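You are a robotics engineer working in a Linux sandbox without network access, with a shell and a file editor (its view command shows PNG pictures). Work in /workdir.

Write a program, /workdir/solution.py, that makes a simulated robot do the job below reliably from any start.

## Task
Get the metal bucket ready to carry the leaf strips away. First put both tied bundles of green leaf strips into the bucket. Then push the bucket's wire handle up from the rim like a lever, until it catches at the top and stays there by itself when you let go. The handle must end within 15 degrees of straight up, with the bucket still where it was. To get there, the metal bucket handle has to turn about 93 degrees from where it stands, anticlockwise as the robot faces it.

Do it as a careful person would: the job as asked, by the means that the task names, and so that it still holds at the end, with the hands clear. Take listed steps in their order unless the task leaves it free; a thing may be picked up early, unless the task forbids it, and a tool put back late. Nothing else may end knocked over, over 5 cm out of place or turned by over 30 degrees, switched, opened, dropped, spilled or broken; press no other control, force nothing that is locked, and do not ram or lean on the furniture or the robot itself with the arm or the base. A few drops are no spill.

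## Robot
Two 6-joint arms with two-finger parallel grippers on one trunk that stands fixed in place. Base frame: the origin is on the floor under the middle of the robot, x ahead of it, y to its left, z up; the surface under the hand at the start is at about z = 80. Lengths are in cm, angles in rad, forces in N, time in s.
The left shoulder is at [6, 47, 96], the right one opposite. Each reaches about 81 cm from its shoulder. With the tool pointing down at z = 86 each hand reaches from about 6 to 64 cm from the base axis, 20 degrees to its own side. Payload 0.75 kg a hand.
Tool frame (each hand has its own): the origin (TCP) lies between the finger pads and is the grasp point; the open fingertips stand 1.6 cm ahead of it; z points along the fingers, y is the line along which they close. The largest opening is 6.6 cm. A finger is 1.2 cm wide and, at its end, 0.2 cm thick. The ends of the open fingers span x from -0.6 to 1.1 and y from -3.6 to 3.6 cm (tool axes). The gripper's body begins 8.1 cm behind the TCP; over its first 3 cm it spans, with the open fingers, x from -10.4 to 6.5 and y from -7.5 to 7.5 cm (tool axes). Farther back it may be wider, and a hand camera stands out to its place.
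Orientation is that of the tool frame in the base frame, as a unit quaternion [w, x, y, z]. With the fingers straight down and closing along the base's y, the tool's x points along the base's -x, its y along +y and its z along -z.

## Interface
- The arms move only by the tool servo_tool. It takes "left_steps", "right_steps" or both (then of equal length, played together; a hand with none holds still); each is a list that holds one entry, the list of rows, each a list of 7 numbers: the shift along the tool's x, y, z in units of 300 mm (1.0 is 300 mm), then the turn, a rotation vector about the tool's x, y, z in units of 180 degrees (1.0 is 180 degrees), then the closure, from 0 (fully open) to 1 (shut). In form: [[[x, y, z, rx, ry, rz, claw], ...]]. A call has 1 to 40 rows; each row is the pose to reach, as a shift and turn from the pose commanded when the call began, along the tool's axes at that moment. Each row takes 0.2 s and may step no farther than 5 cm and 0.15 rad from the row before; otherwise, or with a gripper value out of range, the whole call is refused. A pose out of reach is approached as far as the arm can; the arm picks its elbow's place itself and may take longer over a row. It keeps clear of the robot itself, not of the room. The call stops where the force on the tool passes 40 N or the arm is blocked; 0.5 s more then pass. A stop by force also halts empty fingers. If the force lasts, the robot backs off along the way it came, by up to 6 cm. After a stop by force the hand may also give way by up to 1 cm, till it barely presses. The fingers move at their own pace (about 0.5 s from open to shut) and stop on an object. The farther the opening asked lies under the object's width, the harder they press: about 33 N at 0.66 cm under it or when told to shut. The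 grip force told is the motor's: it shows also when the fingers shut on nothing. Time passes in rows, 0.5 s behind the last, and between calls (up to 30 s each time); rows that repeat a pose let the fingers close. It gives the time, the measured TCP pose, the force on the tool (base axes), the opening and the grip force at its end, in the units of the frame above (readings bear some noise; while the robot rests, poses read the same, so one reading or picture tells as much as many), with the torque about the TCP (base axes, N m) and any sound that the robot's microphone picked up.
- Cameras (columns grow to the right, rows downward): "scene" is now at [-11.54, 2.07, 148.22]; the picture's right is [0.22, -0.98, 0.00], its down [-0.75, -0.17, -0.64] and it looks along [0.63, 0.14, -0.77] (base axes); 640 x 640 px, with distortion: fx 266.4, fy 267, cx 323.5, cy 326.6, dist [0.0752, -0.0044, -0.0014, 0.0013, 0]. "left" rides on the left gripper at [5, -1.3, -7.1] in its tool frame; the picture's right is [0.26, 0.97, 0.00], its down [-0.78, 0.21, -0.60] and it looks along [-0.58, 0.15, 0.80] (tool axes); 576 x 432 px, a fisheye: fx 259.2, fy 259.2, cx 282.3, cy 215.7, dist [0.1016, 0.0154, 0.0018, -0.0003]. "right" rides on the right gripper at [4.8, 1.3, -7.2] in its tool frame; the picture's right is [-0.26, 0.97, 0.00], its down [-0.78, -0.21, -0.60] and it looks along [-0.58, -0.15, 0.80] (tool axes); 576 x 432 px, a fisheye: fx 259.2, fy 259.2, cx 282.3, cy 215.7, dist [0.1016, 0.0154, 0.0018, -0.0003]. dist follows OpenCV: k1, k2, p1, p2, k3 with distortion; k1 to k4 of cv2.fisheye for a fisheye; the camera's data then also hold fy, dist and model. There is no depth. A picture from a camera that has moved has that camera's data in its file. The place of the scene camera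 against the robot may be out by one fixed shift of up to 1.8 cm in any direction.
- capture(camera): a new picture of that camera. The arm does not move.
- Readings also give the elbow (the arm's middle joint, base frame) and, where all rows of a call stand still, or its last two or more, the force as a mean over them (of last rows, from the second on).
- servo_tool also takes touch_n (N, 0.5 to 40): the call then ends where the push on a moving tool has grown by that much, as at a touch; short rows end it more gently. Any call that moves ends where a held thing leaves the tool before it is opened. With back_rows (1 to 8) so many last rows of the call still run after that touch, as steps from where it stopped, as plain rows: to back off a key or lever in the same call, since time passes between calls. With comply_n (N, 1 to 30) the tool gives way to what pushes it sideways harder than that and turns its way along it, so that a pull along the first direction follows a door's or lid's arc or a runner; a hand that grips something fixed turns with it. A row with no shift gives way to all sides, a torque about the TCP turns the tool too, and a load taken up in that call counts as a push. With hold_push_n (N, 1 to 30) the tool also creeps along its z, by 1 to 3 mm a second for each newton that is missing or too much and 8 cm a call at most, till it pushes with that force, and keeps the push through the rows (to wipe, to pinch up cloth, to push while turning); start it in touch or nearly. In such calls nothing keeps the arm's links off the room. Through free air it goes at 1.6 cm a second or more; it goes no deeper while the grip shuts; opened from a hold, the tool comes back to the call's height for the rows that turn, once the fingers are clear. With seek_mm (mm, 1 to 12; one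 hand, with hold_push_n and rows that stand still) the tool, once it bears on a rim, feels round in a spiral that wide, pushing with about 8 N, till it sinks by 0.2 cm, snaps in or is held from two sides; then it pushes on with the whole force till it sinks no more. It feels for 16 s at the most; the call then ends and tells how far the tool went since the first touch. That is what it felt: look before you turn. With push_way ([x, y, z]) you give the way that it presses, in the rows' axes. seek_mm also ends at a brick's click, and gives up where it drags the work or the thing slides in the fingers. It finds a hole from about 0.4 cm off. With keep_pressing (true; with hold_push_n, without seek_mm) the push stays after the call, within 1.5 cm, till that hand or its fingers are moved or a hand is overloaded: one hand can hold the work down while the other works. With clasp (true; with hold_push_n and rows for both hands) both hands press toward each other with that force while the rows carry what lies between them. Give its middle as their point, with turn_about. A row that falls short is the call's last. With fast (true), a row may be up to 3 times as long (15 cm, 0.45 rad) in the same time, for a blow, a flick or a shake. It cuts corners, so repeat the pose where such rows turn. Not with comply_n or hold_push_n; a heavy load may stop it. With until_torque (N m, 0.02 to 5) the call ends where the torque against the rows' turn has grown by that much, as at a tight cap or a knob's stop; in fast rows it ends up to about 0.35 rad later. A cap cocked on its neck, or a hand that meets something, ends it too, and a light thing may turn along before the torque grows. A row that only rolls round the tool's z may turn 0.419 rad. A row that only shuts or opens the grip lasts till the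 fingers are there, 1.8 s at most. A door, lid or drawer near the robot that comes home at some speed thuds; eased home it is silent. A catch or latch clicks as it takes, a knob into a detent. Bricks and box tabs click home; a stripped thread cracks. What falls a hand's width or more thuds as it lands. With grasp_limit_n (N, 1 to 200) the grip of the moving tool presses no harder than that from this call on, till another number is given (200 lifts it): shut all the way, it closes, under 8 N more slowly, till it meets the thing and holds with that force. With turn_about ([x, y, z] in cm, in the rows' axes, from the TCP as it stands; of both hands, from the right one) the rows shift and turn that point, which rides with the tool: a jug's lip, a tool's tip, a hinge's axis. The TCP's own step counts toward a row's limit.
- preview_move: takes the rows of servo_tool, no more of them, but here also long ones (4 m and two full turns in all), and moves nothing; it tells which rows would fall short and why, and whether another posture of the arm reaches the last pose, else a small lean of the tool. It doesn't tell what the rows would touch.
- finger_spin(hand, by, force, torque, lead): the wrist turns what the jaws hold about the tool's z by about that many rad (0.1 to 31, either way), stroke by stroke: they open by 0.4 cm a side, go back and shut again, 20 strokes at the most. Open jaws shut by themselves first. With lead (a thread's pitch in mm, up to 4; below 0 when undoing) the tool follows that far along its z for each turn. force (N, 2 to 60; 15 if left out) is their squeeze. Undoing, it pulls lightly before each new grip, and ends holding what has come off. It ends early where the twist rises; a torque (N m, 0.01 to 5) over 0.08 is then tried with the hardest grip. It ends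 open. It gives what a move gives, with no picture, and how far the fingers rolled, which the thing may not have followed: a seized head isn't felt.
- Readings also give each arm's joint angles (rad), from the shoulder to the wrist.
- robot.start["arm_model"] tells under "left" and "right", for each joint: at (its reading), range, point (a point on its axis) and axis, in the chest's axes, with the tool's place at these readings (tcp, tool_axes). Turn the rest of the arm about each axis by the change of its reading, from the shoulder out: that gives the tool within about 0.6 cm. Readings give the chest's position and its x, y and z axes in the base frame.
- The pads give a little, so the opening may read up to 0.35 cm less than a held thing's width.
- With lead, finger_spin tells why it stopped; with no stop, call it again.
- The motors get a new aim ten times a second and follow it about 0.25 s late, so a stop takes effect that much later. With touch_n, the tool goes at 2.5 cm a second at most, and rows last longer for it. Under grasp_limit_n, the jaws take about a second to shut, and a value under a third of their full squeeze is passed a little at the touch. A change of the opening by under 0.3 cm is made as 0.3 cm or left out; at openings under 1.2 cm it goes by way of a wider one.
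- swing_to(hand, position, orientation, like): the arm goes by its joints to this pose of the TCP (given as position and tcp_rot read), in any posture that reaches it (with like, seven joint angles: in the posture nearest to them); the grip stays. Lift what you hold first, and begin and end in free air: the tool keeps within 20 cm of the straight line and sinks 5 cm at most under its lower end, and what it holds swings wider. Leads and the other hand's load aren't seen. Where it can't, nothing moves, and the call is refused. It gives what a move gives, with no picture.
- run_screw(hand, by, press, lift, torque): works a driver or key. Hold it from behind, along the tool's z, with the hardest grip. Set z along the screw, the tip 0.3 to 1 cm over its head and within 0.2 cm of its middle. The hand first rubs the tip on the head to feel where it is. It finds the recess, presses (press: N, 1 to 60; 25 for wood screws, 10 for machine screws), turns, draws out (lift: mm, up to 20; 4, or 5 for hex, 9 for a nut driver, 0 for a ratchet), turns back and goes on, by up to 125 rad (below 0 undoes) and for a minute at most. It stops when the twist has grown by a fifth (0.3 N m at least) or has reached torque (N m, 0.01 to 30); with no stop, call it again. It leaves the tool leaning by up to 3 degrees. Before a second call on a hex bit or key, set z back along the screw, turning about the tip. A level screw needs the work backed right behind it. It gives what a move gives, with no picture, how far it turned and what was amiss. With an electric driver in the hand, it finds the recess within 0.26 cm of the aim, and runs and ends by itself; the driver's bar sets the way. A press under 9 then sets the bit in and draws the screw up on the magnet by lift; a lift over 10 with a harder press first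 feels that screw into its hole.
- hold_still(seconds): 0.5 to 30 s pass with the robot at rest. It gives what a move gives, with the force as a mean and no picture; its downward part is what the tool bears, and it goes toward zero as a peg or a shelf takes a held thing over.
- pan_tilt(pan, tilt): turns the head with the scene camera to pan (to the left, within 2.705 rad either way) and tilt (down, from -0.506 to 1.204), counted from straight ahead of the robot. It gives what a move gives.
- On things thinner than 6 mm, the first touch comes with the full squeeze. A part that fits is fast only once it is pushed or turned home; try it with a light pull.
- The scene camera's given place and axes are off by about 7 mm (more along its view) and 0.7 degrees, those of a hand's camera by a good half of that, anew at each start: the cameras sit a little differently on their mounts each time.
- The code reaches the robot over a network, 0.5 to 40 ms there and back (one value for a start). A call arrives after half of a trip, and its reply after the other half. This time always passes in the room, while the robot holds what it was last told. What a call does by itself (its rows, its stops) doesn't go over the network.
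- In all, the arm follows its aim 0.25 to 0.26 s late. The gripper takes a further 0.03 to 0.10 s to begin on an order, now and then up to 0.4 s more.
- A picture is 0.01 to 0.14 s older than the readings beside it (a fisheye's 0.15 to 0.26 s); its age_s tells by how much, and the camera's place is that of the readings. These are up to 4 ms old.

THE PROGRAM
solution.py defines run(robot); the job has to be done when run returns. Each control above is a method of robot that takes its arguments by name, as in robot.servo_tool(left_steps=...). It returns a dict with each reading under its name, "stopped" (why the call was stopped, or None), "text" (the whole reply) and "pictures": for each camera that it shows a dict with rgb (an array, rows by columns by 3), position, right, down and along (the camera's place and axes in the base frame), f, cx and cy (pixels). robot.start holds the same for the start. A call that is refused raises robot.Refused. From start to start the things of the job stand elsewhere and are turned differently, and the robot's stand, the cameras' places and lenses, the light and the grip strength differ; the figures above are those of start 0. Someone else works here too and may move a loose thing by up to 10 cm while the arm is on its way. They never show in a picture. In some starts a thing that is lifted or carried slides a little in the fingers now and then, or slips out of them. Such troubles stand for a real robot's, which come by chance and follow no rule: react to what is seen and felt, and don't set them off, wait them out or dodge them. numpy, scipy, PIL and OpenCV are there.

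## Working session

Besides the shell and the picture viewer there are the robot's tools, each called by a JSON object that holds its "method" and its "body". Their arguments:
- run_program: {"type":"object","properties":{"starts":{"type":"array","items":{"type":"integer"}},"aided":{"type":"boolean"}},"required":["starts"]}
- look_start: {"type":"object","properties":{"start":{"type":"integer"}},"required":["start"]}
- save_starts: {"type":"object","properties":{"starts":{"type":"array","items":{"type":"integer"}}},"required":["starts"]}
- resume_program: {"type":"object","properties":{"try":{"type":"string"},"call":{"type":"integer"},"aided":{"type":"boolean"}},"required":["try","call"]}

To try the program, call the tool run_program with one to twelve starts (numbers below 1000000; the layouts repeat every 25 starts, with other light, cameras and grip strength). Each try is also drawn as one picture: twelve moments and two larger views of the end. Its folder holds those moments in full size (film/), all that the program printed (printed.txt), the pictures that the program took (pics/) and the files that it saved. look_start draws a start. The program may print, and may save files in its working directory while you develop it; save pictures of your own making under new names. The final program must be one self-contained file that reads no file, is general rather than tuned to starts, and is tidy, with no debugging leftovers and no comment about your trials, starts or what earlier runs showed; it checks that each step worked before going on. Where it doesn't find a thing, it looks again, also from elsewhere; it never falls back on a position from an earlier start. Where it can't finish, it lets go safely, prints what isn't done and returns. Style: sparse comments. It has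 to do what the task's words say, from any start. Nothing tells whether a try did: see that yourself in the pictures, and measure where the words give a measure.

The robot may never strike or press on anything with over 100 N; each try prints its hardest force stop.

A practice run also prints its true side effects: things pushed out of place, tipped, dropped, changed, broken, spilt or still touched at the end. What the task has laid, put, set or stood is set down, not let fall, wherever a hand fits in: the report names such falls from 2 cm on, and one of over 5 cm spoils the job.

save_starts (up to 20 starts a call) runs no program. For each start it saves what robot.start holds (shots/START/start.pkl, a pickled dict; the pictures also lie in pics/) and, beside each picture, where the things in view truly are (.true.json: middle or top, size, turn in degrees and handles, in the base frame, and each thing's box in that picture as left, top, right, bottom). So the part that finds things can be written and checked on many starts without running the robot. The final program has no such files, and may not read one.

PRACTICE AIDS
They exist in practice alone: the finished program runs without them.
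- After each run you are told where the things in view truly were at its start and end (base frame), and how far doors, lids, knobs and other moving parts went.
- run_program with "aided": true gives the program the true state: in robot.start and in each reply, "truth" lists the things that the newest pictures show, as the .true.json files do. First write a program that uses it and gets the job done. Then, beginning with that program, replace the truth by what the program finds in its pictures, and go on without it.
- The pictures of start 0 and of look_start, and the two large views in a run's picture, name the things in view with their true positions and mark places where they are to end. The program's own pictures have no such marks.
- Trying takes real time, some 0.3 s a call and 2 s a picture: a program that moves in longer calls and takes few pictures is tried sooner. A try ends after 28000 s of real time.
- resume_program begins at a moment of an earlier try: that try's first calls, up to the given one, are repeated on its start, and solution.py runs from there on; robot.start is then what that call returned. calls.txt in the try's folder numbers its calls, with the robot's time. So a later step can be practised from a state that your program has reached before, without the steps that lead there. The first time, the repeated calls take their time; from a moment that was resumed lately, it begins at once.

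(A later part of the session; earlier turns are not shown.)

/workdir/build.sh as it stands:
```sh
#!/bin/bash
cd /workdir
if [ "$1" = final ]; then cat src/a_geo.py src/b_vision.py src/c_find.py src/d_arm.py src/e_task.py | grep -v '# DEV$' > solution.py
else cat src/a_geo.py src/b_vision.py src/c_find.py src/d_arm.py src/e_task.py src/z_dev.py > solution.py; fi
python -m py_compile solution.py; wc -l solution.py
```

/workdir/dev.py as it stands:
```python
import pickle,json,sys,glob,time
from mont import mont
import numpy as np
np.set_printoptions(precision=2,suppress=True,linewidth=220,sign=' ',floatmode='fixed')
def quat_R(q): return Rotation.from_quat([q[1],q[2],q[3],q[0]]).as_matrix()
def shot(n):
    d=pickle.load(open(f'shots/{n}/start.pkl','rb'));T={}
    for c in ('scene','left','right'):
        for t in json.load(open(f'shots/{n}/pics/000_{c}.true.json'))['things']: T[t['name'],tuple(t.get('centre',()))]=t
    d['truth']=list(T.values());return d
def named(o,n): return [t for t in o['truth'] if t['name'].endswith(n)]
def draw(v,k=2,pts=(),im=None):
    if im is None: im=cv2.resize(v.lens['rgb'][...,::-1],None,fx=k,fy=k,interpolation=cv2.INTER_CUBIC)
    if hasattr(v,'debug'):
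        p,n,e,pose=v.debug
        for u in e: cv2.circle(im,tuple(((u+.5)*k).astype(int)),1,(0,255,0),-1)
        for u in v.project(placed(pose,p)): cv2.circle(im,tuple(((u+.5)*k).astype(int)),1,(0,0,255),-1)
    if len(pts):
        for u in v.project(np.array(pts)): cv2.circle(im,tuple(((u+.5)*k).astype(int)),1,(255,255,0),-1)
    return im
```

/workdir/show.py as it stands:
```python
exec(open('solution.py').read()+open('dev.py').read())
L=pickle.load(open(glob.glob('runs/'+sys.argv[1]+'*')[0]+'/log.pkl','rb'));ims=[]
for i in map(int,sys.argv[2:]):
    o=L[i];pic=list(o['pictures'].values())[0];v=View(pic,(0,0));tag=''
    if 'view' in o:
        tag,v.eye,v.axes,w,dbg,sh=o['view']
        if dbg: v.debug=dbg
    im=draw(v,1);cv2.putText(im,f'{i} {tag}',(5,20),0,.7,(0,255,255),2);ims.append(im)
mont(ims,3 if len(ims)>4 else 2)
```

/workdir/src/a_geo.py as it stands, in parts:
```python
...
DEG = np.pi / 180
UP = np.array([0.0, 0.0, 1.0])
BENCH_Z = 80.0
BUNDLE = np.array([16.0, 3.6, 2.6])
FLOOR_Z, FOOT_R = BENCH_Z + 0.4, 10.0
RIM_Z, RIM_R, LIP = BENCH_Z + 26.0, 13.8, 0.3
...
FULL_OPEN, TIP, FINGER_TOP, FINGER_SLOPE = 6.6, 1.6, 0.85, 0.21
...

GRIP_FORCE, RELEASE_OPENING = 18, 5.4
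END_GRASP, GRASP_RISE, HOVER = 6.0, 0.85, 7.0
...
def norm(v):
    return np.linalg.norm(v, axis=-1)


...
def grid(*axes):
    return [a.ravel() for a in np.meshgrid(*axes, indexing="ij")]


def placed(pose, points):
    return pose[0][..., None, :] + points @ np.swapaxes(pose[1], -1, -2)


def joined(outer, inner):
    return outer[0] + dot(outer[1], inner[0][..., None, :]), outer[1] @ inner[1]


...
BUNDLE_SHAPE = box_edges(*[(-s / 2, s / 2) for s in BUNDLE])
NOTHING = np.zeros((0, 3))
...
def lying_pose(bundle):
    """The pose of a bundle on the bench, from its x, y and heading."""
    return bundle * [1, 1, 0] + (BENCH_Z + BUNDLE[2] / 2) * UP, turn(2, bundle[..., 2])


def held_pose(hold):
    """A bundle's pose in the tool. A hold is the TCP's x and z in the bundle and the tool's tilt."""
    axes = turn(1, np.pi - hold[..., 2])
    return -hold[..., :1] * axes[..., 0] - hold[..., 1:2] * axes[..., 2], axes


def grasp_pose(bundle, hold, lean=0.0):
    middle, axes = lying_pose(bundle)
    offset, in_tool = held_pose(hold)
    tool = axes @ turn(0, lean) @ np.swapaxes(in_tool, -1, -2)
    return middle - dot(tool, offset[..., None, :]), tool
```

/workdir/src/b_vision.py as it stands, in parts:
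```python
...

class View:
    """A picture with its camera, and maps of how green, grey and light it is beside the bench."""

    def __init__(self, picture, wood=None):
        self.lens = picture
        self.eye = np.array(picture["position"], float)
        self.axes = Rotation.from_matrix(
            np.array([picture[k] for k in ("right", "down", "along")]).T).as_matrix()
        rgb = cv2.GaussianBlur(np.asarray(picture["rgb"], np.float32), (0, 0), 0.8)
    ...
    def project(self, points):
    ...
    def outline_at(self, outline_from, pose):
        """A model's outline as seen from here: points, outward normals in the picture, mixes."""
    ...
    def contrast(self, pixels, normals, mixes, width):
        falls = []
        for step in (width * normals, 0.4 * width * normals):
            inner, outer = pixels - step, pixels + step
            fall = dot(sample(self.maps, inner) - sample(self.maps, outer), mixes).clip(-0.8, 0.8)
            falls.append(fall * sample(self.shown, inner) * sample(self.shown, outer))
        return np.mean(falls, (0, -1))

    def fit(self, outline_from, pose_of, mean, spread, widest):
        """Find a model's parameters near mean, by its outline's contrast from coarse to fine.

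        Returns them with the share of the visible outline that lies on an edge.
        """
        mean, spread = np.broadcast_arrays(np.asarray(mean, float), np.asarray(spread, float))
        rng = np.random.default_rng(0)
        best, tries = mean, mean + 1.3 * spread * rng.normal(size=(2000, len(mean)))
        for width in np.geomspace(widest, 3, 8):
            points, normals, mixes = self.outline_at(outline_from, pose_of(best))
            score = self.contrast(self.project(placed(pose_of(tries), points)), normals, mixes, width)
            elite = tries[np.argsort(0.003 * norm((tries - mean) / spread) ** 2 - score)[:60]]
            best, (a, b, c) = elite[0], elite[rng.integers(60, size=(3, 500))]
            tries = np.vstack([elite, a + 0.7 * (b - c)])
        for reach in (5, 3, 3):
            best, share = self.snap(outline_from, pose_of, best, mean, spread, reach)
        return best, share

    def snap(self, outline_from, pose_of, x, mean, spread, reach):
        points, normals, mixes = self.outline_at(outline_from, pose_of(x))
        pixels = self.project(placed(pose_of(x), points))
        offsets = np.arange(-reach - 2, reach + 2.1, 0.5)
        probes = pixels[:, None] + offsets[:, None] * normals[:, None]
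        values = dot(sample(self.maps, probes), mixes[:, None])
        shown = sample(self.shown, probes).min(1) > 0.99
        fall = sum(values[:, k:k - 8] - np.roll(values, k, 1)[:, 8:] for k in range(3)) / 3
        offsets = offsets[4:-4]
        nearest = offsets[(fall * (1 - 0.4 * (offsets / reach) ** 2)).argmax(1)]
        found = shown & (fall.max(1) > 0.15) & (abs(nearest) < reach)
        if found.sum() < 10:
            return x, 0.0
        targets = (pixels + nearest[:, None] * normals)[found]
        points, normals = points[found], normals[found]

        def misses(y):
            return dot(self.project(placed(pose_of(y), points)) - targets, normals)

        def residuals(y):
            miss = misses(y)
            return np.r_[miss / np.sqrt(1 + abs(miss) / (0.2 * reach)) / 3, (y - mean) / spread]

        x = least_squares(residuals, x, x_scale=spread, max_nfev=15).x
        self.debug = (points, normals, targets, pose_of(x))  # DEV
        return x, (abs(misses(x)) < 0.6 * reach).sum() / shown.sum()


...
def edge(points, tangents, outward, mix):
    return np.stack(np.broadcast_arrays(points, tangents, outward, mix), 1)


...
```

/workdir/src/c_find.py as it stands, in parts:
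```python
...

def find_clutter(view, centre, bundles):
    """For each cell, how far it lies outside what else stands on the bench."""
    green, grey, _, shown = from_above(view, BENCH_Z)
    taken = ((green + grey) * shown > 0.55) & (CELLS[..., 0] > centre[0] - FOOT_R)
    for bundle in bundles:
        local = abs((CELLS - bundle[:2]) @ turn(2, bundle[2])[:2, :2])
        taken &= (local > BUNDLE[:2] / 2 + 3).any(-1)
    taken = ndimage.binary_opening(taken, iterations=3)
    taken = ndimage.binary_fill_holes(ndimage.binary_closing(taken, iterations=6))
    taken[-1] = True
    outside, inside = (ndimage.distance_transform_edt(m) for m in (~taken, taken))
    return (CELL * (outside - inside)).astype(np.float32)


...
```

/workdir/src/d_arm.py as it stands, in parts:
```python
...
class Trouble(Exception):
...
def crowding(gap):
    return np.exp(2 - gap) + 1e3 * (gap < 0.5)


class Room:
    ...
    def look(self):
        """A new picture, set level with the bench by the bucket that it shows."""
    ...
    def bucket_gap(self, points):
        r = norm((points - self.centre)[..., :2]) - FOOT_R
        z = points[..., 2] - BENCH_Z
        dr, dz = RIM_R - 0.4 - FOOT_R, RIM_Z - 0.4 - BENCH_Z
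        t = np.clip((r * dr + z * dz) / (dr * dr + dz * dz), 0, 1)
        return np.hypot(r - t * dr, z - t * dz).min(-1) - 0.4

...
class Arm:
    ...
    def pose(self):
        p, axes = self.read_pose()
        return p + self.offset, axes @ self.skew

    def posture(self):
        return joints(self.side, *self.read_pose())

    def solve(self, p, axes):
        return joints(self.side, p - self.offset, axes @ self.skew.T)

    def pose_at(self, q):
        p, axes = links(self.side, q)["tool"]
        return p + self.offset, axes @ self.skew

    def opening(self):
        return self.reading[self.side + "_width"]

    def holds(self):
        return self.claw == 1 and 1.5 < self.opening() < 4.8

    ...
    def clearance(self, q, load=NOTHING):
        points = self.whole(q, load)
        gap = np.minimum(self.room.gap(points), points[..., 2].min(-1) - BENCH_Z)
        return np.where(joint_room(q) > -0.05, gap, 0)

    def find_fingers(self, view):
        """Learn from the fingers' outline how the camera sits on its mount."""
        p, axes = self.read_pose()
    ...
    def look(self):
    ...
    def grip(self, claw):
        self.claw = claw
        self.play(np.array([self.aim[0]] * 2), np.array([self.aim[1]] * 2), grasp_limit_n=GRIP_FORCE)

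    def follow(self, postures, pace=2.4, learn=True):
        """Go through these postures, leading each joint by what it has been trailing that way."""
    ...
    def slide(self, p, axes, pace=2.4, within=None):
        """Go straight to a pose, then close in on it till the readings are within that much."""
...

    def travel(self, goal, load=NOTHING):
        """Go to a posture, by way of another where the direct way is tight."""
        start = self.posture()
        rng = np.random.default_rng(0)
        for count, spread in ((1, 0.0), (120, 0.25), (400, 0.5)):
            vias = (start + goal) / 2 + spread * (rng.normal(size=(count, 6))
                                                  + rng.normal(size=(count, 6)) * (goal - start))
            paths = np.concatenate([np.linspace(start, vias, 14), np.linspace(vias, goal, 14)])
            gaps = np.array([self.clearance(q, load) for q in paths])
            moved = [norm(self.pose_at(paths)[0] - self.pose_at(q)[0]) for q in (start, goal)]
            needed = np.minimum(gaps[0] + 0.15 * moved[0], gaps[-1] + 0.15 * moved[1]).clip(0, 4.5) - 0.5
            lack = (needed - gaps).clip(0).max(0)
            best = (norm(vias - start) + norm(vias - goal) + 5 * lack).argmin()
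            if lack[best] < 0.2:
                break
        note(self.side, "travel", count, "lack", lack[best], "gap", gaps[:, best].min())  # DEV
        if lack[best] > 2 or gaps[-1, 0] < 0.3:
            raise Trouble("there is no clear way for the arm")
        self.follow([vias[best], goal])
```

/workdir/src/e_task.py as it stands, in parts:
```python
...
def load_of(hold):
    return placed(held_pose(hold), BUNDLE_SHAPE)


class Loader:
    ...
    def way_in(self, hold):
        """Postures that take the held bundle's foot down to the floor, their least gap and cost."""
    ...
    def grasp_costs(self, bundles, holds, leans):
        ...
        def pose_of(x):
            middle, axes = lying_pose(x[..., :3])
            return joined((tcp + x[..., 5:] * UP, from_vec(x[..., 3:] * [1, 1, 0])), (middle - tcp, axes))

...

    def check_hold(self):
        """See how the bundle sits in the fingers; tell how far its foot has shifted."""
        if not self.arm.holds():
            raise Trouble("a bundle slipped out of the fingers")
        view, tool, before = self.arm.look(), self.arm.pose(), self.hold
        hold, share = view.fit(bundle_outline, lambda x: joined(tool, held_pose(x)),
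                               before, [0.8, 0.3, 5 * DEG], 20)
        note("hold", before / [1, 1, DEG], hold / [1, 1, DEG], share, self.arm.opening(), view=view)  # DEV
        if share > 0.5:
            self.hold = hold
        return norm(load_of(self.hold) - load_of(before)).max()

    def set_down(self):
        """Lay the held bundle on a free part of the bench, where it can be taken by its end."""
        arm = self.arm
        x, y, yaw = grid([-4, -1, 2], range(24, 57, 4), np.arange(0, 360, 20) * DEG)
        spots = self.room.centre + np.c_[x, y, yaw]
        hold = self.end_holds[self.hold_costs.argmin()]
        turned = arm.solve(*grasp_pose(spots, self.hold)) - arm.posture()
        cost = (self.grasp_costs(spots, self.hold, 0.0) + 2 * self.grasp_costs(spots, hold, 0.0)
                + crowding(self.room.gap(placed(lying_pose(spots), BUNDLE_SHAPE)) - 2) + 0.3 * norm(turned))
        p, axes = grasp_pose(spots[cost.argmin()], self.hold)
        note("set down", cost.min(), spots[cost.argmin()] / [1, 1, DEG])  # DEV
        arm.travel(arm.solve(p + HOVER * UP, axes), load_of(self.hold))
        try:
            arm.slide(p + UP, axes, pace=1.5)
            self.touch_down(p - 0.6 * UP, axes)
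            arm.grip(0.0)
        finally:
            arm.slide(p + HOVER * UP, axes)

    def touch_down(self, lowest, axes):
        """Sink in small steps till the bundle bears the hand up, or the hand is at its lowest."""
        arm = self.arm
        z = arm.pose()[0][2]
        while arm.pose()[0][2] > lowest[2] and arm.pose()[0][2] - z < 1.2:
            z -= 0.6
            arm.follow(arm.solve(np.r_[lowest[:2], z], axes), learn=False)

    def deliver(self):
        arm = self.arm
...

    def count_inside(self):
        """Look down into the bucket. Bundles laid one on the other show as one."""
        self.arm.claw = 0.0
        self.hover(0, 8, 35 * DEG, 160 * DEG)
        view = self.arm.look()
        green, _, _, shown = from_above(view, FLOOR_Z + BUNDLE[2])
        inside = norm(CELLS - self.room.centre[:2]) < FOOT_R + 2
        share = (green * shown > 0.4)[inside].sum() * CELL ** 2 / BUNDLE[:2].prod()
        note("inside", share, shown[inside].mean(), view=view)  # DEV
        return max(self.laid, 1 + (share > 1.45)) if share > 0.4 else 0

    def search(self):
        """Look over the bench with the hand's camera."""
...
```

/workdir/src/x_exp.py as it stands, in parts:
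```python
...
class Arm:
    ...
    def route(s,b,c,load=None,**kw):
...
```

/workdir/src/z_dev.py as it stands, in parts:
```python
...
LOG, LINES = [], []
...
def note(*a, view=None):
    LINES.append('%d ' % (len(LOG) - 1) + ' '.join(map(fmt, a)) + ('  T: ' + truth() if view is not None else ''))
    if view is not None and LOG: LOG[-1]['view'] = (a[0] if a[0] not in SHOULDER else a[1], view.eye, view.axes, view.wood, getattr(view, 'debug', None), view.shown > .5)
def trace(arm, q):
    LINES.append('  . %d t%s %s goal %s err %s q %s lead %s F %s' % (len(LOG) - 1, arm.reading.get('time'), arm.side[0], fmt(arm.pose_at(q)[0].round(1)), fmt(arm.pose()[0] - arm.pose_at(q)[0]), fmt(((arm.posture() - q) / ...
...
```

View /workdir/v/a.png

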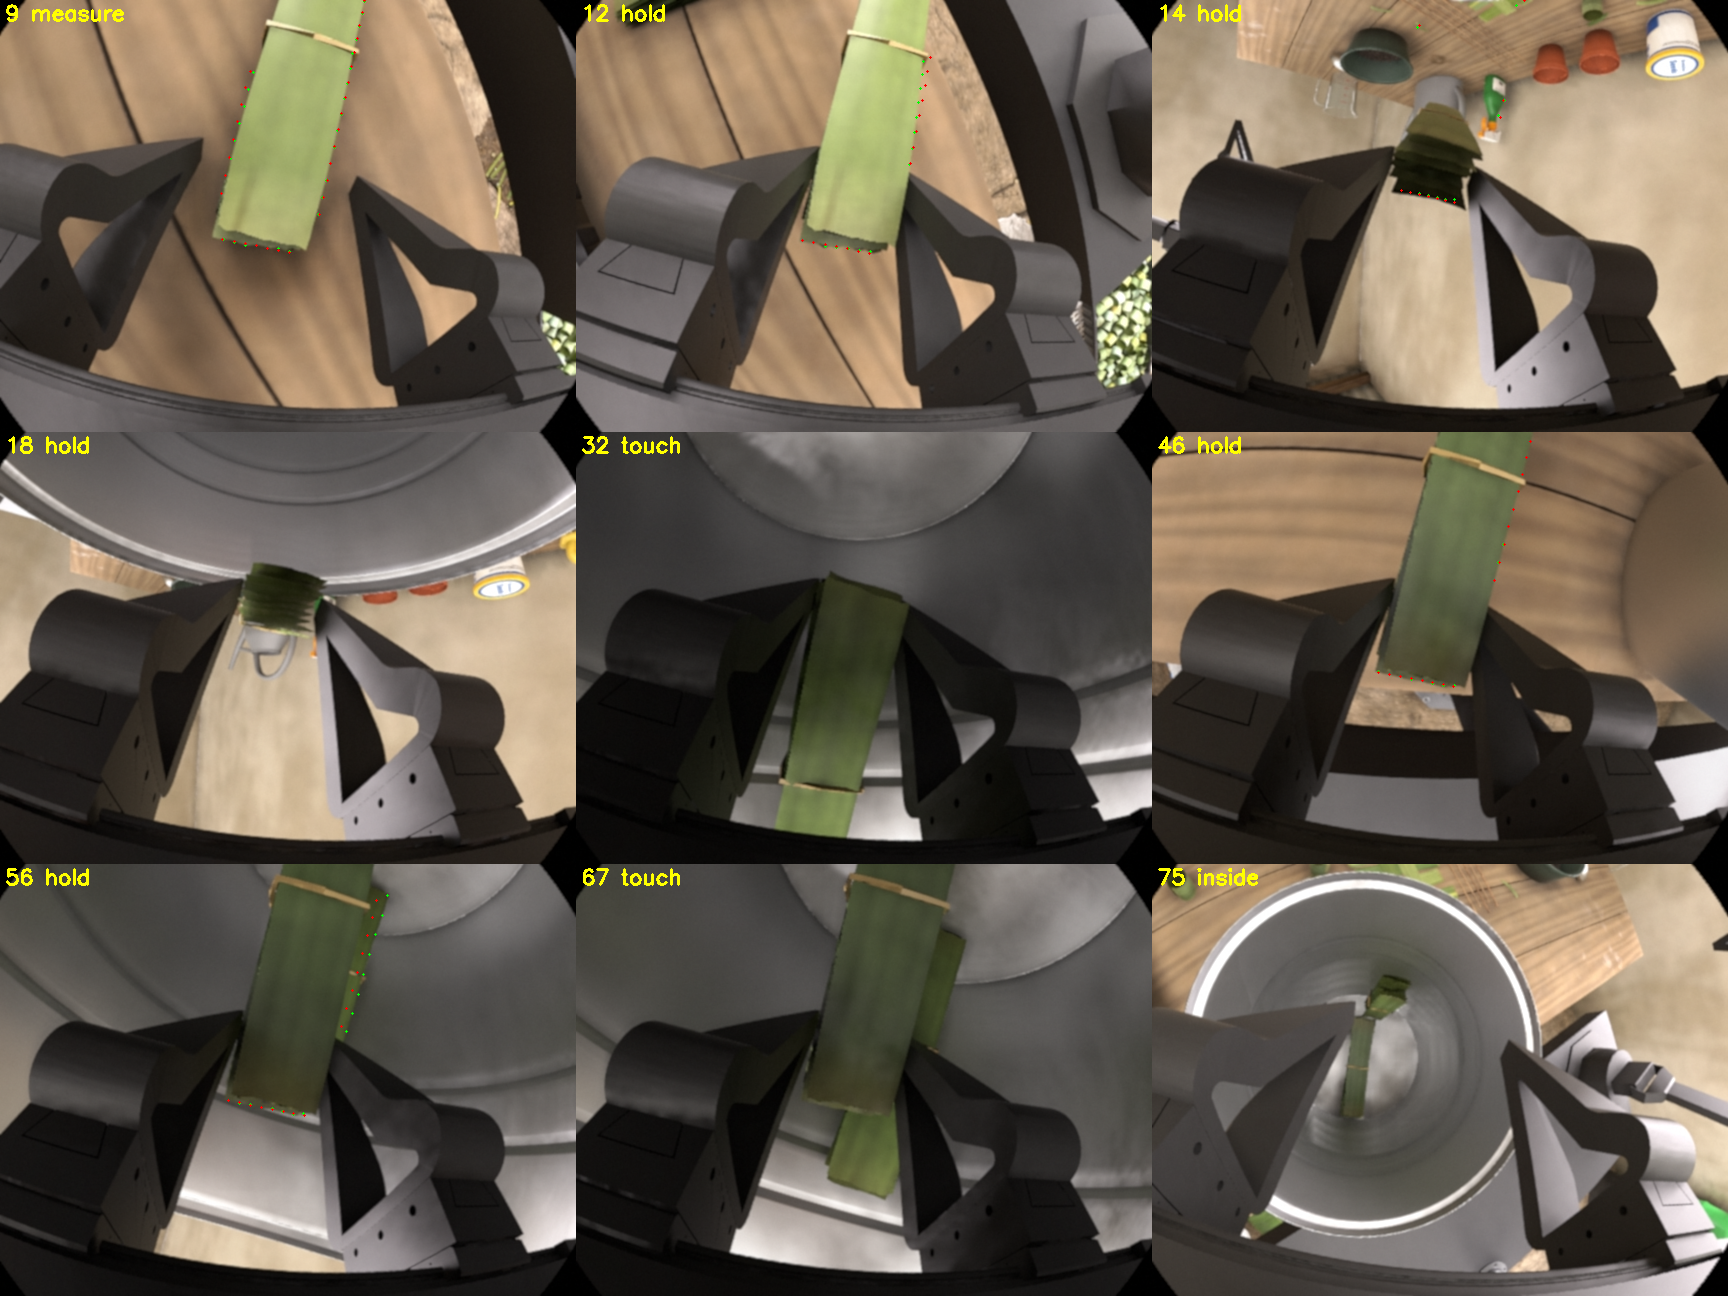

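```bash
cd /workdir && python - <<'E'
s=open('src/b_vision.py').read()
s=s.replace('''class View:''','''def breed(tries, scores, rng, count):
    """The best tries, best first, and new ones scattered as these are."""
    elite = tries[np.argsort(-scores)[:count // 8]]
    a, b, c = elite[rng.integers(len(elite), size=(3, count))]
    return np.vstack([elite, a + 0.7 * (b - c)])


class View:''')
a=s.index('    def fit(self');b=s.index('    def snap(self')
s=s[:a]+'''    def fit(self, outline_from, pose_of, mean, spread, widest, finest=3):
        """Find a model's parameters near mean, by its outline's contrast from coarse to fine.

        Returns them with the share of the visible outline that lies on an edge.
        """
        mean, spread = np.broadcast_arrays(np.asarray(mean, float), np.asarray(spread, float))
        rng = np.random.default_rng(0)
        best, tries = mean, mean + 1.3 * spread * rng.normal(size=(2000, len(mean)))
        for width in np.geomspace(widest, finest, 8):
            points, normals, mixes = self.outline_at(outline_from, pose_of(best))
            scores = self.contrast(self.project(placed(pose_of(tries), points)), normals, mixes, width)
            tries = breed(tries, scores - 0.003 * norm((tries - mean) / spread) ** 2, rng, 500)
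            best = tries[0]
        for reach in (finest + 2, finest, finest):
            best, share = self.snap(outline_from, pose_of, best, mean, spread, reach)
        return best, share

'''+s[b:]
open('src/b_vision.py','w').write(s)

s=open('src/c_find.py').read()
s=s.replace('''def find_clutter(''','''def find_hold(view, tool, before):
    """The hold whose silhouette covers the green best; the bundle may have swung to any tilt."""
    gain = (((view.maps[..., 0] - 0.35) * 5).clip(-1, 1) * view.shown)[::3, ::3].copy()
    rng, spread = np.random.default_rng(0), np.array([1.2, 0.5, 15 * DEG])
    tries = before + spread * rng.normal(size=(1200, 3))
    tries[300:, 2] += rng.uniform(-90 * DEG, 150 * DEG, 900)
    for _ in range(6):
        scores = []
        for pixels in view.project(placed(joined(tool, held_pose(tries)), BUNDLE_SHAPE * LEAFY)):
            mask = np.zeros(gain.shape, np.uint8)
            cv2.fillConvexPoly(mask, cv2.convexHull((pixels * 16 / 3).astype(np.int32)), 1, shift=4)
            scores.append(gain[mask > 0].sum())
        tries = breed(tries, scores - 25 * np.log1p(((tries - before) / spread) ** 2).sum(1), rng, 240)
    return tries[0]


def find_clutter(''')
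open('src/c_find.py','w').write(s)
s=open('src/a_geo.py').read()
s=s.replace("FLOOR_Z, FOOT_R =","LEAFY = np.array([0.99, 0.92, 0.95])\nFLOOR_Z, FOOT_R =",1).replace("RELEASE_OPENING = 18,","RELEASE_OPENING = 30,")
open('src/a_geo.py','w').write(s)

s=open('src/d_arm.py').read()
s=s.replace('''    def travel(self, goal, load=NOTHING):
        """Go to a posture, by way of another where the direct way is tight."""''','''    def route(self, goal, load=NOTHING):
        """Postures up to the goal, round about where the direct way is tight."""''')
s=s.replace('''        self.follow([vias[best], goal])
''','''        return np.delete(paths[:, best], [0, 14], 0)

    def travel(self, goal, load=NOTHING):
        self.follow(self.route(goal, load))
''')
s=s.replace('''        gap = np.minimum(self.room.gap(points), points[..., 2].min(-1) - BENCH_Z)
''','''        gap = np.minimum(self.room.gap(points), points[..., 2].min(-1) - BENCH_Z)
        if len(load):
            dangling = self.pose_at(q)[0][..., None, :] - np.outer(range(0, 15, 2), UP)
            gap = np.minimum(gap, self.room.bucket_gap(dangling))
''')
open('src/d_arm.py','w').write(s)

s=open('src/e_task.py').read()
a=s.index('    def check_hold(self');b=s.index('    def count_inside')
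s=s[:a]+'''    def check_hold(self):
        """See how the bundle sits in the fingers now."""
        if not self.arm.holds():
            raise Trouble("a bundle slipped out of the fingers")
        view = self.arm.look()
        before = self.hold  # DEV
        self.hold = find_hold(view, self.arm.pose(), self.hold)
        note("hold", before / [1, 1, DEG], self.hold / [1, 1, DEG], self.arm.opening(), view=view)  # DEV
        LOG[-1]["hold"] = (self.arm.pose(), before)  # DEV

    def set_down(self):
        """Lay the held bundle on a free part of the bench, where it can be taken by its end."""
        arm, load = self.arm, load_of(self.hold)
        along, _, tilt = self.hold
        if tilt > np.pi / 2:
            along, tilt = -along, tilt - np.pi
        flat = np.array([along, GRASP_RISE, np.clip(tilt, -35 * DEG, 35 * DEG)])
        x, y, yaw = grid([-4, -1, 2], range(24, 57, 4), np.arange(0, 360, 20) * DEG)
        spots = self.room.centre + np.c_[x, y, yaw]
        retake = [self.grasp_costs(spots + end * UP, self.end_holds[self.hold_costs.argmin()], 0.0)
                  for end in (0, np.pi)]
        cost = (self.grasp_costs(spots, flat, 0.0) + 2 * np.min(retake, 0)
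                + crowding(self.room.gap(placed(lying_pose(spots), BUNDLE_SHAPE)) - 2)
                + 0.3 * norm(arm.solve(*grasp_pose(spots, flat)) - arm.posture()))
        p, axes = grasp_pose(spots[cost.argmin()], flat)
        note("set down", cost.min(), spots[cost.argmin()] / [1, 1, DEG])  # DEV
        touch = p + (BENCH_Z - placed((p, axes), load)[:, 2].min()) * UP
        arm.travel(arm.solve(touch + HOVER * UP, axes), load)
        try:
            arm.slide(touch + UP, axes, pace=1.5)
            self.touch_down(p, axes)
            arm.grip(0.0)
        finally:
            arm.slide(touch + HOVER * UP, axes)

    def touch_down(self, lowest, axes):
        """Sink in small steps till the bundle bears the hand up, or the hand is at its lowest."""
        arm = self.arm
        z = arm.pose()[0][2]
        while arm.pose()[0][2] > lowest[2] + 0.3 and arm.pose()[0][2] - z < 1.3:
            z -= 0.7
            arm.follow(arm.solve(np.r_[lowest[:2], z], axes), learn=False)

    def carry(self, path, legs, pace):
        """Follow a path, watching that the bundle as it is held still clears the bucket."""
        for leg in np.array_split(np.arange(len(path)), legs):
            ahead = placed(self.arm.pose_at(path[leg[0]:]), load_of(self.hold))
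            if self.room.bucket_gap(ahead).min() < 0.5:
                raise Trouble("a bundle shifted in the fingers")
            self.arm.follow(path[leg], pace)
            self.check_hold()

    def deliver(self):
        arm = self.arm
        self.check_hold()
        path, gap, _ = self.way_in(self.hold)
        note("way in", gap, self.info)  # DEV
        if gap < self.gap_needed:
            self.set_down()
            return
        planned = load_of(self.hold)
        self.carry(arm.route(path[0], planned), 3, 2.4)
        if norm(load_of(self.hold) - planned).max() > 3:
            return
        p, axes = arm.pose_at(path[-1])
        try:
            self.carry(path[1:-2], 4, 1.6)
            drop = placed((p, axes), load_of(self.hold))[:, 2].min() - FLOOR_Z
            if drop > 2.5:
                raise Trouble("a bundle shifted in the fingers")
            self.touch_down(p - (drop + 1.2) * UP, axes)
            note("touch", arm.pose()[0] - p + drop * UP, view=arm.look())  # DEV
            arm.grip(1 - RELEASE_OPENING / FULL_OPEN)
            note("released", view=arm.look())  # DEV
            self.laid += 1
        finally:
            above = np.flatnonzero(arm.pose_at(path)[0][:, 2] > arm.pose()[0][2])
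            arm.follow(path[max(above, default=0)::-1], pace=2.0)

'''+s[b:]
open('src/e_task.py','w').write(s)
E
./build.sh; cat > tr.py <<'E'
import sys,re,glob
for d in sorted(glob.glob('runs/'+sys.argv[1]+'*'),key=lambda s:int(s.split('start')[1])):
    print('==',d);seen=set()
    for l in open(d+'/trace.txt'):
        l=l.rstrip()
        if '  T: ' in l:
            a,b=l.split('  T: ');new=[t for t in b.split() if t not in seen];keep=re.search(sys.argv[2],a) if len(sys.argv)>2 else True
            if keep: seen|=set(new)
            l=a+' | '+' '.join(new).replace('.0,',',')
        else: keep=re.search(sys.argv[2],l) if len(sys.argv)>2 else not l.startswith('  .') and ' travel' not in l
        if keep: print(l[:210])
E
```

```text
1092 solution.py
```

{"method": "run_program", "body": {"starts": [0,14,1], "aided": true}}

```text
start 0: the program ran to its end; ended at 213 s after 140 calls; force stops 0; side effects: none; picture: runs/008_start0/film.png
truly, at the start (base frame, cm): fresh strip bundle middle [31.1, 37.6, 81.3], turned -129.0 degrees; metal bucket middle [36.0, -2.0, 93.0], turned 0.0 degrees; fresh strip bundle middle [35.6, 23.3, 81.3], turned 173.0 degrees; metal bucket handle middle [36.0, -11.3, 103.5], turned to 93.0 degrees (shut 93.0, open -93.0); leaf trimming middle [54.0, -48.5, 80.2], turned 25.0 degrees; part of a fresh leaf strip middle [52.2, -32.3, 80.4], turned to -3.8 degrees (shut 0.0, open 45.0); cabbage seedling middle [58.8, 37.8, 86.5], turned 0.0 degrees; part of a fresh leaf strip middle [52.1, -30.9, 80.2], turned to -3.8 degrees (shut 0.0, open 45.0)
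truly, at the end (base frame, cm): fresh strip bundle middle [38.1, -2.0, 81.7], turned -58.0 degrees; metal bucket middle [36.2, -1.6, 93.0], turned 1.0 degrees; fresh strip bundle middle [33.1, -4.2, 82.2], turned -50.0 degrees; metal bucket handle middle [36.2, -1.2, 113.3], turned to -2.5 degrees (shut 93.0, open -93.0); leaf trimming middle [54.0, -48.5, 80.2], turned 25.0 degrees; part of a fresh leaf strip middle [52.2, -32.3, 80.4], turned to -3.8 degrees (shut 0.0, open 45.0)
truly, parts that move: metal bucket handle turns from 93 (shut) to -93 (open) degrees: 93 at the start, -2.5 to 93 on the way, -2.5 at the end; part of a fresh leaf strip turns from 0 (shut) to 45 (open) degrees: -3.8 at the start, -3.8 to -3.8 on the way, -3.8 at the end; part of a fresh leaf strip turns from 0 (shut) to 45 (open) degrees: -3.8 at the start, -3.8 to -3.8 on the way, -3.8 at the end; left bench drawer slides from 0 (shut) to 320 (open) mm: 0 at the start, 0 to 0 on the way, 0 at the end; part of a fresh leaf strip turns from 0 (shut) to 45 (open) degrees: 3.8 at the start, 3.8 to 3.8 on the way, 3.8 at the end; part of a fresh leaf strip turns from 0 (shut) to 45 (open) degrees: 3.7 at the start, 3.7 to 3.7 on the way, 3.7 at the end; part of a fresh leaf strip turns from 0 (shut) to 45 (open) degrees: 3.2 at the start, 3.2 to 3.2 on the way, 3.2 at the end; part of a fresh leaf strip turns from 0 (shut) to 45 (open) degrees: -0 at the start, -0 to -0 on the way, -0 at the end
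Trying again: a bundle shifted in the fingers
True

start 14: the program ran to its end; ended at 230 s after 141 calls; force stops 0; side effects: none; picture: runs/008_start14/film.png
truly, at the start (base frame, cm): fresh strip bundle middle [38.8, 31.1, 81.3], turned 174.0 degrees; metal bucket middle [41.0, -12.0, 93.0], turned 0.0 degrees; fresh strip bundle middle [42.9, 12.6, 81.3], turned -174.0 degrees; metal bucket handle middle [41.0, -21.3, 103.5], turned to 93.0 degrees (shut 93.0, open -93.0); part of a fresh leaf strip middle [57.2, -42.3, 80.4], turned to -3.8 degrees (shut 0.0, open 45.0)
truly, at the end (base frame, cm): fresh strip bundle middle [38.8, 31.1, 81.3], turned 174.0 degrees; metal bucket middle [41.0, -12.0, 93.0], turned 0.0 degrees; fresh strip bundle middle [42.9, 12.6, 81.3], turned -174.0 degrees; metal bucket handle middle [41.0, -21.3, 103.5], turned to 93.0 degrees (shut 93.0, open -93.0); left bench drawer middle [48.0, 33.3, 67.2], slid to 0.0 (shut 0.0, open 32.0); cabbage seedling middle [63.8, 27.8, 86.5], turned 0.0 degrees; cabbage seedling middle [62.5, 19.0, 86.3], turned 0.0 degrees; cabbage seedling middle [72.5, 27.6, 85.6], turned 0.0 degrees; seedling tray middle [71.5, 23.5, 82.5], turned 0.0 degrees; cabbage seedling middle [70.6, 17.9, 86.0], turned 0.0 degrees; cabbage seedling middle [80.3, 27.6, 85.2], turned 0.0 degrees; cabbage seedling middle [80.5, 20.0, 85.9], turned 0.0 degrees; part of a fresh leaf strip middle [57.2, -42.3, 80.4], turned to -3.8 degrees (shut 0.0, open 45.0)
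truly, parts that move: metal bucket handle turns from 93 (shut) to -93 (open) degrees: 93 at the start, 93 to 93 on the way, 93 at the end; part of a fresh leaf strip turns from 0 (shut) to 45 (open) degrees: -3.8 at the start, -3.8 to -3.8 on the way, -3.8 at the end; left bench drawer slides from 0 (shut) to 320 (open) mm: 0 at the start, 0 to 0 on the way, 0 at the end
Trying again: a bundle was not where it had been
Trying again: a bundle was not where it had been
Trying again: a bundle was not where it had been
Trying again: a bundle was not where it had been
Trying again: a bundle was not where it had been
Trying again: a bundle was not where it had been
Trying again: a bundle was not where it had been
Trying again: a bundle was not where it had been
Trying again: a bundle was not where it had been
Trying again: a bundle was not where it had been
Not done

start 1: the program ran to its end; ended at 214 s after 131 calls; force stops 0; side effects: none; picture: runs/008_start1/film.png
truly, at the start (base frame, cm): fresh strip bundle middle [37.0, 41.7, 81.3], turned 161.0 degrees; metal bucket middle [36.0, -2.0, 93.0], turned 0.0 degrees; fresh strip bundle middle [44.1, 16.6, 81.3], turned -170.0 degrees; metal bucket handle middle [36.0, -11.3, 103.5], turned to 93.0 degrees (shut 93.0, open -93.0); leaf trimming middle [54.0, -48.5, 80.2], turned 25.0 degrees; part of a fresh leaf strip middle [52.2, -32.3, 80.4], turned to -3.8 degrees (shut 0.0, open 45.0); cabbage seedling middle [58.8, 37.8, 86.5], turned 0.0 degrees
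truly, at the end (base frame, cm): fresh strip bundle middle [38.5, -1.4, 81.7], turned -69.0 degrees; metal bucket middle [36.2, -1.6, 93.0], turned 0.0 degrees; fresh strip bundle middle [33.4, -3.4, 81.7], turned -57.0 degrees; metal bucket handle middle [36.2, -0.8, 113.2], turned to -4.9 degrees (shut 93.0, open -93.0); leaf trimming middle [54.0, -48.5, 80.2], turned 25.0 degrees; part of a fresh leaf strip middle [52.2, -32.3, 80.4], turned to -3.8 degrees (shut 0.0, open 45.0)
truly, parts that move: metal bucket handle turns from 93 (shut) to -93 (open) degrees: 93 at the start, -4.9 to 93 on the way, -4.9 at the end; part of a fresh leaf strip turns from 0 (shut) to 45 (open) degrees: -3.8 at the start, -3.8 to 3.8 on the way, -3.8 at the end; left bench drawer slides from 0 (shut) to 320 (open) mm: 0 at the start, 0 to 0 on the way, 0 at the end; part of a fresh leaf strip turns from 0 (shut) to 45 (open) degrees: 3.8 at the start, 3.8 to 3.8 on the way, 3.8 at the end; part of a fresh leaf strip turns from 0 (shut) to 45 (open) degrees: 3.7 at the start, 3.7 to 3.7 on the way, 3.7 at the end; part of a fresh leaf strip turns from 0 (shut) to 45 (open) degrees: 3.2 at the start, 3.2 to 3.2 on the way, 3.2 at the end; part of a fresh leaf strip turns from 0 (shut) to 45 (open) degrees: -0 at the start, -0 to -0 on the way, -0 at the end; part of a fresh leaf strip turns from 0 (shut) to 45 (open) degrees: 2.5 at the start, 2.5 to 2.5 on the way, 2.5 at the end
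Trying again: stopped in row 6 (left hand): the held thing left the tool; the commanded pose is now the measured one
True
```

```bash
cd /workdir && python tr.py 008_start0 'hold |way|set|touch|rel|PRINT|grasp|align|inside'; python tr.py 008_start1 'hold |way|set|touch|rel|PRINT|grasp|align|inside|bundles' | head -48; python tr.py 008_start14 '.' | head -14; python show.py 008_start14 3 5 6 7 2>&1 | tail -1
```

```text
== runs/008_start0
3 left align [-0.57,-0.54,0.52] [-1.3,0.34,-0.34] 0.83 | b[31.1,37.6,81.3,-129,0,80.0] K[36,-2,93,0,0,80.0] b[35.6,23.3,81.3,173,0,80.0] H93.0
3 grasp 0.11 [30.5,37.0] 52.5 6.0 30.0 0.0
9 grasp 0.14 [33.5,30.5] 52.5 6.0 30.0 0.0
12 grasp 0.57 [38.5,37.5] 232.5 6.0 25.0 0.0
21 hold [5.85,1.11,25.0] [6.28,1.28,42.38] 3.16 | b[38.9,38.3,86.1,-127,19,82.3]
21 way in 4.1 [3.0,25.0]
23 hold [6.28,1.28,42.38] [6.49,1.21,45.16] 3.16 | b[49.3,28.2,104.9,-114,63,97.6]
25 hold [6.49,1.21,45.16] [6.59,1.21,47.13] 3.16 | b[48.4,13.9,116.9,-143,90,108.7]
27 hold [6.59,1.21,47.13] [6.62,1.23,47.75] 3.16 | b[37.7,-2.7,118.8,156,100,110.5]
29 hold [6.62,1.23,47.75] [6.59,1.25,46.25] 3.16 | b[37.4,-1.5,110.8,-149,90,102.6]
31 hold [6.59,1.25,46.25] [6.6,1.23,46.87] 3.16 | b[37.8,-2.1,105.3,-103,83,97.0]
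33 hold [6.6,1.23,46.87] [6.64,1.22,47.94] 3.16 | b[38.1,-2.5,98.5,-82,75,90.3]
35 hold [6.64,1.22,47.94] [6.73,1.04,49.37] 3.16 | b[38.5,-2.7,92,-78,72,83.8]
44 touch [0.61,-0.4,-0.78] | b[38.5,-2.6,88.4,-74,69,80.4]
46 released | b[37.6,-2.7,81.7,-56,0,80.4]
49 grasp 0.96 [35.0,22.5] 172.5 6.0 20.0 0.0
58 hold [6.07,0.96,20.0] [6.22,0.97,15.48] 3.2 | b[36.2,23.6,88.6,171,2,87.2]
58 way in 2.98 [4.5,30.0]
60 hold [6.22,0.97,15.48] [6.29,0.96,27.14] 3.16 | b[42,24,115.9,-157,55,113.0]
62 hold [6.29,0.96,27.14] [6.3,0.95,29.43] 3.16 | b[41.8,15.4,127.1,-155,87,120.1]
64 hold [6.3,0.95,29.43] [6.34,0.97,29.41] 3.16 | b[36.6,-5.7,118.8,0,86,110.6]
65 hold [6.34,0.97,29.41] [6.31,0.99,28.7] 3.16 | b[36.6,-5.7,118.9,1,86,110.6]
65 way in 4.09 [4.0,30.0]
67 hold [6.31,0.99,28.7] [6.32,0.94,29.2] 3.16 | b[36.3,-5.4,117.8,-12,83,109.6]
69 hold [6.32,0.94,29.2] [6.3,0.92,30.89] 3.16 | b[35.9,-4.8,118.9,-9,84,110.6]
71 hold [6.3,0.92,30.89] [6.32,0.93,31.01] 3.16 | b[35.6,-4.1,119.5,-9,84,111.2]
73 hold [6.32,0.93,31.01] [6.33,0.9,29.69] 3.16 | b[35.4,-3.6,111.2,-35,73,103.0]
75 hold [6.33,0.9,29.69] [6.34,1.0,28.08] 3.16 | b[35.7,-4.3,105.5,-39,69,97.4]
77 hold [6.34,1.0,28.08] [6.43,1.06,26.76] 3.16 | b[35,-3.7,98.2,-43,64,90.3]
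79 hold [6.43,1.06,26.76] [6.2,1.21,9.03] 3.16 | b[35.2,-4.1,92.3,-45,60,84.6]
80 PRINT Trying again: a bundle shifted in the fingers
81 hold [6.2,1.21,9.03] [6.9,1.19,31.16] 3.16 | b[35.5,-4.6,119,22,89,110.8]
81 way in 4.2 [4.0,30.0]
83 hold [6.9,1.19,31.16] [6.88,1.12,32.1] 3.16 | b[35.5,-4.6,119.2,23,89,111.1]
85 hold [6.88,1.12,32.1] [6.9,1.12,32.07] 3.16 | b[35.6,-4.6,119.3,22,89,111.1]
87 hold [6.9,1.12,32.07] [6.93,0.93,32.4] 3.16 | 
89 hold [6.93,0.93,32.4] [6.93,0.93,33.4] 3.16 | b[35.3,-3.9,111,-26,79,102.8]
91 hold [6.93,0.93,33.4] [6.96,0.97,32.2] 3.16 | b[35.3,-4,105.1,-34,74,96.9]
93 hold [6.96,0.97,32.2] [6.89,0.98,28.9] 3.16 | b[34.8,-3.6,98.8,-42,65,90.9]
95 hold [6.89,0.98,28.9] [6.93,1.03,14.36] 3.16 | b[35,-3.8,92.7,-44,62,84.9]
107 touch [0.21,-0.08,-0.91] | b[37.9,-2.4,81.7,-58,0,80.4] b[34.7,-2.8,86.9,-50,43,80.4]
109 released | b[32.9,-4.5,82.2,-50,90,80.4]
115 inside 1.18 0.73 | 
120 right align [-0.49,-0.61,-0.52] [-2.55,2.55,0.5] 0.69 | 
140 PRINT True
== runs/008_start1
1 bundles [37.5,41.5,-15.0] [44.0,16.5,7.5]
3 left align [0.14,1.31,-0.24] [2.67,0.83,0.36] 0.76 | b[37,41.7,81.3,161,0,80.0] K[36,-2,93,0,0,80.0] b[44.1,16.6,81.3,-170,0,80.0] H93.0
3 grasp 1.37 [37.5,41.5] 165.0 6.0 20.0 10.0
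10 grasp 0.89 [42.5,34.5] 157.5 6.0 20.0 10.0
19 hold [5.58,0.93,20.0] [5.46,1.15,17.45] 3.39 | b[42.4,33.2,88,161,1,86.6]
19 way in 2.24 [3.5,25.0]
21 hold [5.46,1.15,17.45] [4.84,1.12,15.76] 3.39 | b[49.5,20.9,114.9,81,61,110.1]
23 hold [4.84,1.12,15.76] [5.23,1.49,15.86] 3.23 | b[45,8.4,123.5,36,80,116.5]
25 hold [5.23,1.49,15.86] [5.39,1.54,17.88] 3.2 | b[39.3,-4.1,118.3,-88,73,110.1]
27 hold [5.39,1.54,17.88] [5.38,1.57,18.51] 3.2 | b[39.3,-3.5,109.2,-81,67,101.2]
29 hold [5.38,1.57,18.51] [5.33,1.74,17.63] 3.2 | b[39.2,-3,103.4,-75,60,95.7]
31 hold [5.33,1.74,17.63] [5.27,1.7,17.36] 3.2 | b[39,-2.5,98,-73,54,90.6]
33 hold [5.27,1.7,17.36] [5.33,1.61,17.11] 3.2 | b[39.2,-3.1,92.2,-71,52,84.9]
45 touch [0.08,-0.3,-0.97] | b[38.3,-1.8,86.5,-68,38,80.4]
47 released | b[37.7,-2.1,81.7,-70,0,80.4]
50 bundles [44.0,16.5,7.5]
50 grasp 3.38 [44.0,16.5] 7.5 3.0 15.0 0.0
53 grasp 3.43 [44.0,17.0] 15.0 3.0 15.0 10.0
62 hold [3.37,0.91,15.0] [3.21,1.83,25.36] 3.42 | b[44,16.7,87.4,-170,1,86.0]
62 way in 2.7 [1.5,20.0]
63 PRINT Trying again: stopped in row 6 (left hand): the held thing left the tool; the commanded pose is now the measured one
65 bundles [51.5,20.5,-15.0]
65 grasp 0.29 [51.5,20.5] 165.0 6.0 30.0 0.0
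74 hold [5.47,0.95,30.0] [5.53,1.13,35.11] 3.23 | b[50.5,20.9,87.9,169,179,86.4]
74 way in 3.94 [3.0,25.0]
76 hold [5.53,1.13,35.11] [5.45,1.23,32.34] 3.2 | b[65.8,19.7,117.6,-146,123,114.9]
78 hold [5.45,1.23,32.34] [5.87,1.27,33.07] 3.2 | b[58.3,10.2,125,-151,91,117.9]
80 hold [5.87,1.27,33.07] [6.22,1.22,32.97] 3.2 | b[36.6,-5,117.6,-22,96,109.4]
82 hold [6.22,1.22,32.97] [6.21,1.23,32.33] 3.2 | b[35.9,-4.2,110.4,-43,106,102.2]
84 hold [6.21,1.23,32.33] [6.25,1.08,32.25] 3.2 | b[35.9,-3.9,105,-47,112,97.0]
86 hold [6.25,1.08,32.25] [6.44,1.1,33.81] 3.2 | b[35.6,-3.6,97.7,-49,118,89.9]
88 hold [6.44,1.1,33.81] [6.34,1.2,30.06] 3.2 | b[35.6,-3.5,91.5,-51,122,83.9]
98 touch [0.21,-0.13,-1.8] | b[35,-2.6,86.9,-55,137,80.4]
100 released | b[37.8,-2,81.7,-69,0,80.4] b[32.9,-3.9,81.7,-57,180,80.4]
103 bundles
106 inside 1.82 0.74 | 
111 right align [0.02,0.14,-0.79] [-2.77,3.16,0.05] 0.75 | 
131 PRINT True
== runs/008_start14
1 bundles [39.0,30.0,0.0] [43.0,11.5,7.5]
3 left align [0.94,-0.38,-0.79] [3.65,-1.17,0.28] 0.8 | b[38.8,31.1,81.3,174,0,80.0] K[41,-12,93,0,0,80.0] b[42.9,12.6,81.3,-174,0,80.0] H93.0
3 grasp 2.5 [39.0,30.0] 180.0 0.0 15.0 0.0
6 grasp 2.5 [41.0,29.5] 172.5 0.0 15.0 0.0
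9 grasp 2.5 [40.5,29.5] 172.5 0.0 15.0 0.0
12 grasp 2.5 [40.0,30.0] 172.5 0.0 15.0 0.0
15 PRINT Trying again: a bundle was not where it had been
17 bundles [39.0,30.0,0.0] [43.0,11.5,7.5]
== runs/008_start14
0 left mount [-0.19,-0.3,0.02] 0.97
0 right mount [0.28,-0.08,0.32] 0.92
1 scene [41.78,-12.76,0.46] [0.81,0.9]
1 bundles [39.0,30.0,0.0] [43.0,11.5,7.5]
1 left travel 1.0 lack 0.0 gap 9.35
  . 2 t7.7 l goal [38.2,-6.8,117.0] err [0.04,0.02,-0.62] q [-0.1,0.6,-0.4,0.6,1.0,-0.2] lead [-1.4,0.2] F [-8.5,15.2,-7.3]
3 left align [0.94,-0.38,-0.79] [3.65,-1.17,0.28] 0.8 | b[38.8,31.1,81.3,174,0,80.0] K[41,-12,93,0,0,80.0] b[42.9,12.6,81.3,-174,0,80.0] H93.0
3 holds [0.72,0.87,1.05,1.16,1.45] [2.8,1.85,1.28,0.83,0.3]
3 grasp 2.5 [39.0,30.0] 180.0 0.0 15.0 0.0
3 left travel 120.0 lack 0.0 gap 5.11
  . 4 t15.4 l goal [39.0,30.0,89.1] err [0.02,-0.05,-0.03] q [-0.1,0.1,-0.0,0.1,-0.0,-0.4] lead [-1.4,-0.3] F [12.2,-8.5,-5.4]
5 measure [39.4,29.8] [174.49,-0.09,0.02] -0.05 0.49 | 
6 grasp 2.5 [41.0,29.5] 172.5 0.0 15.0 0.0
IndexError: list index out of range
```

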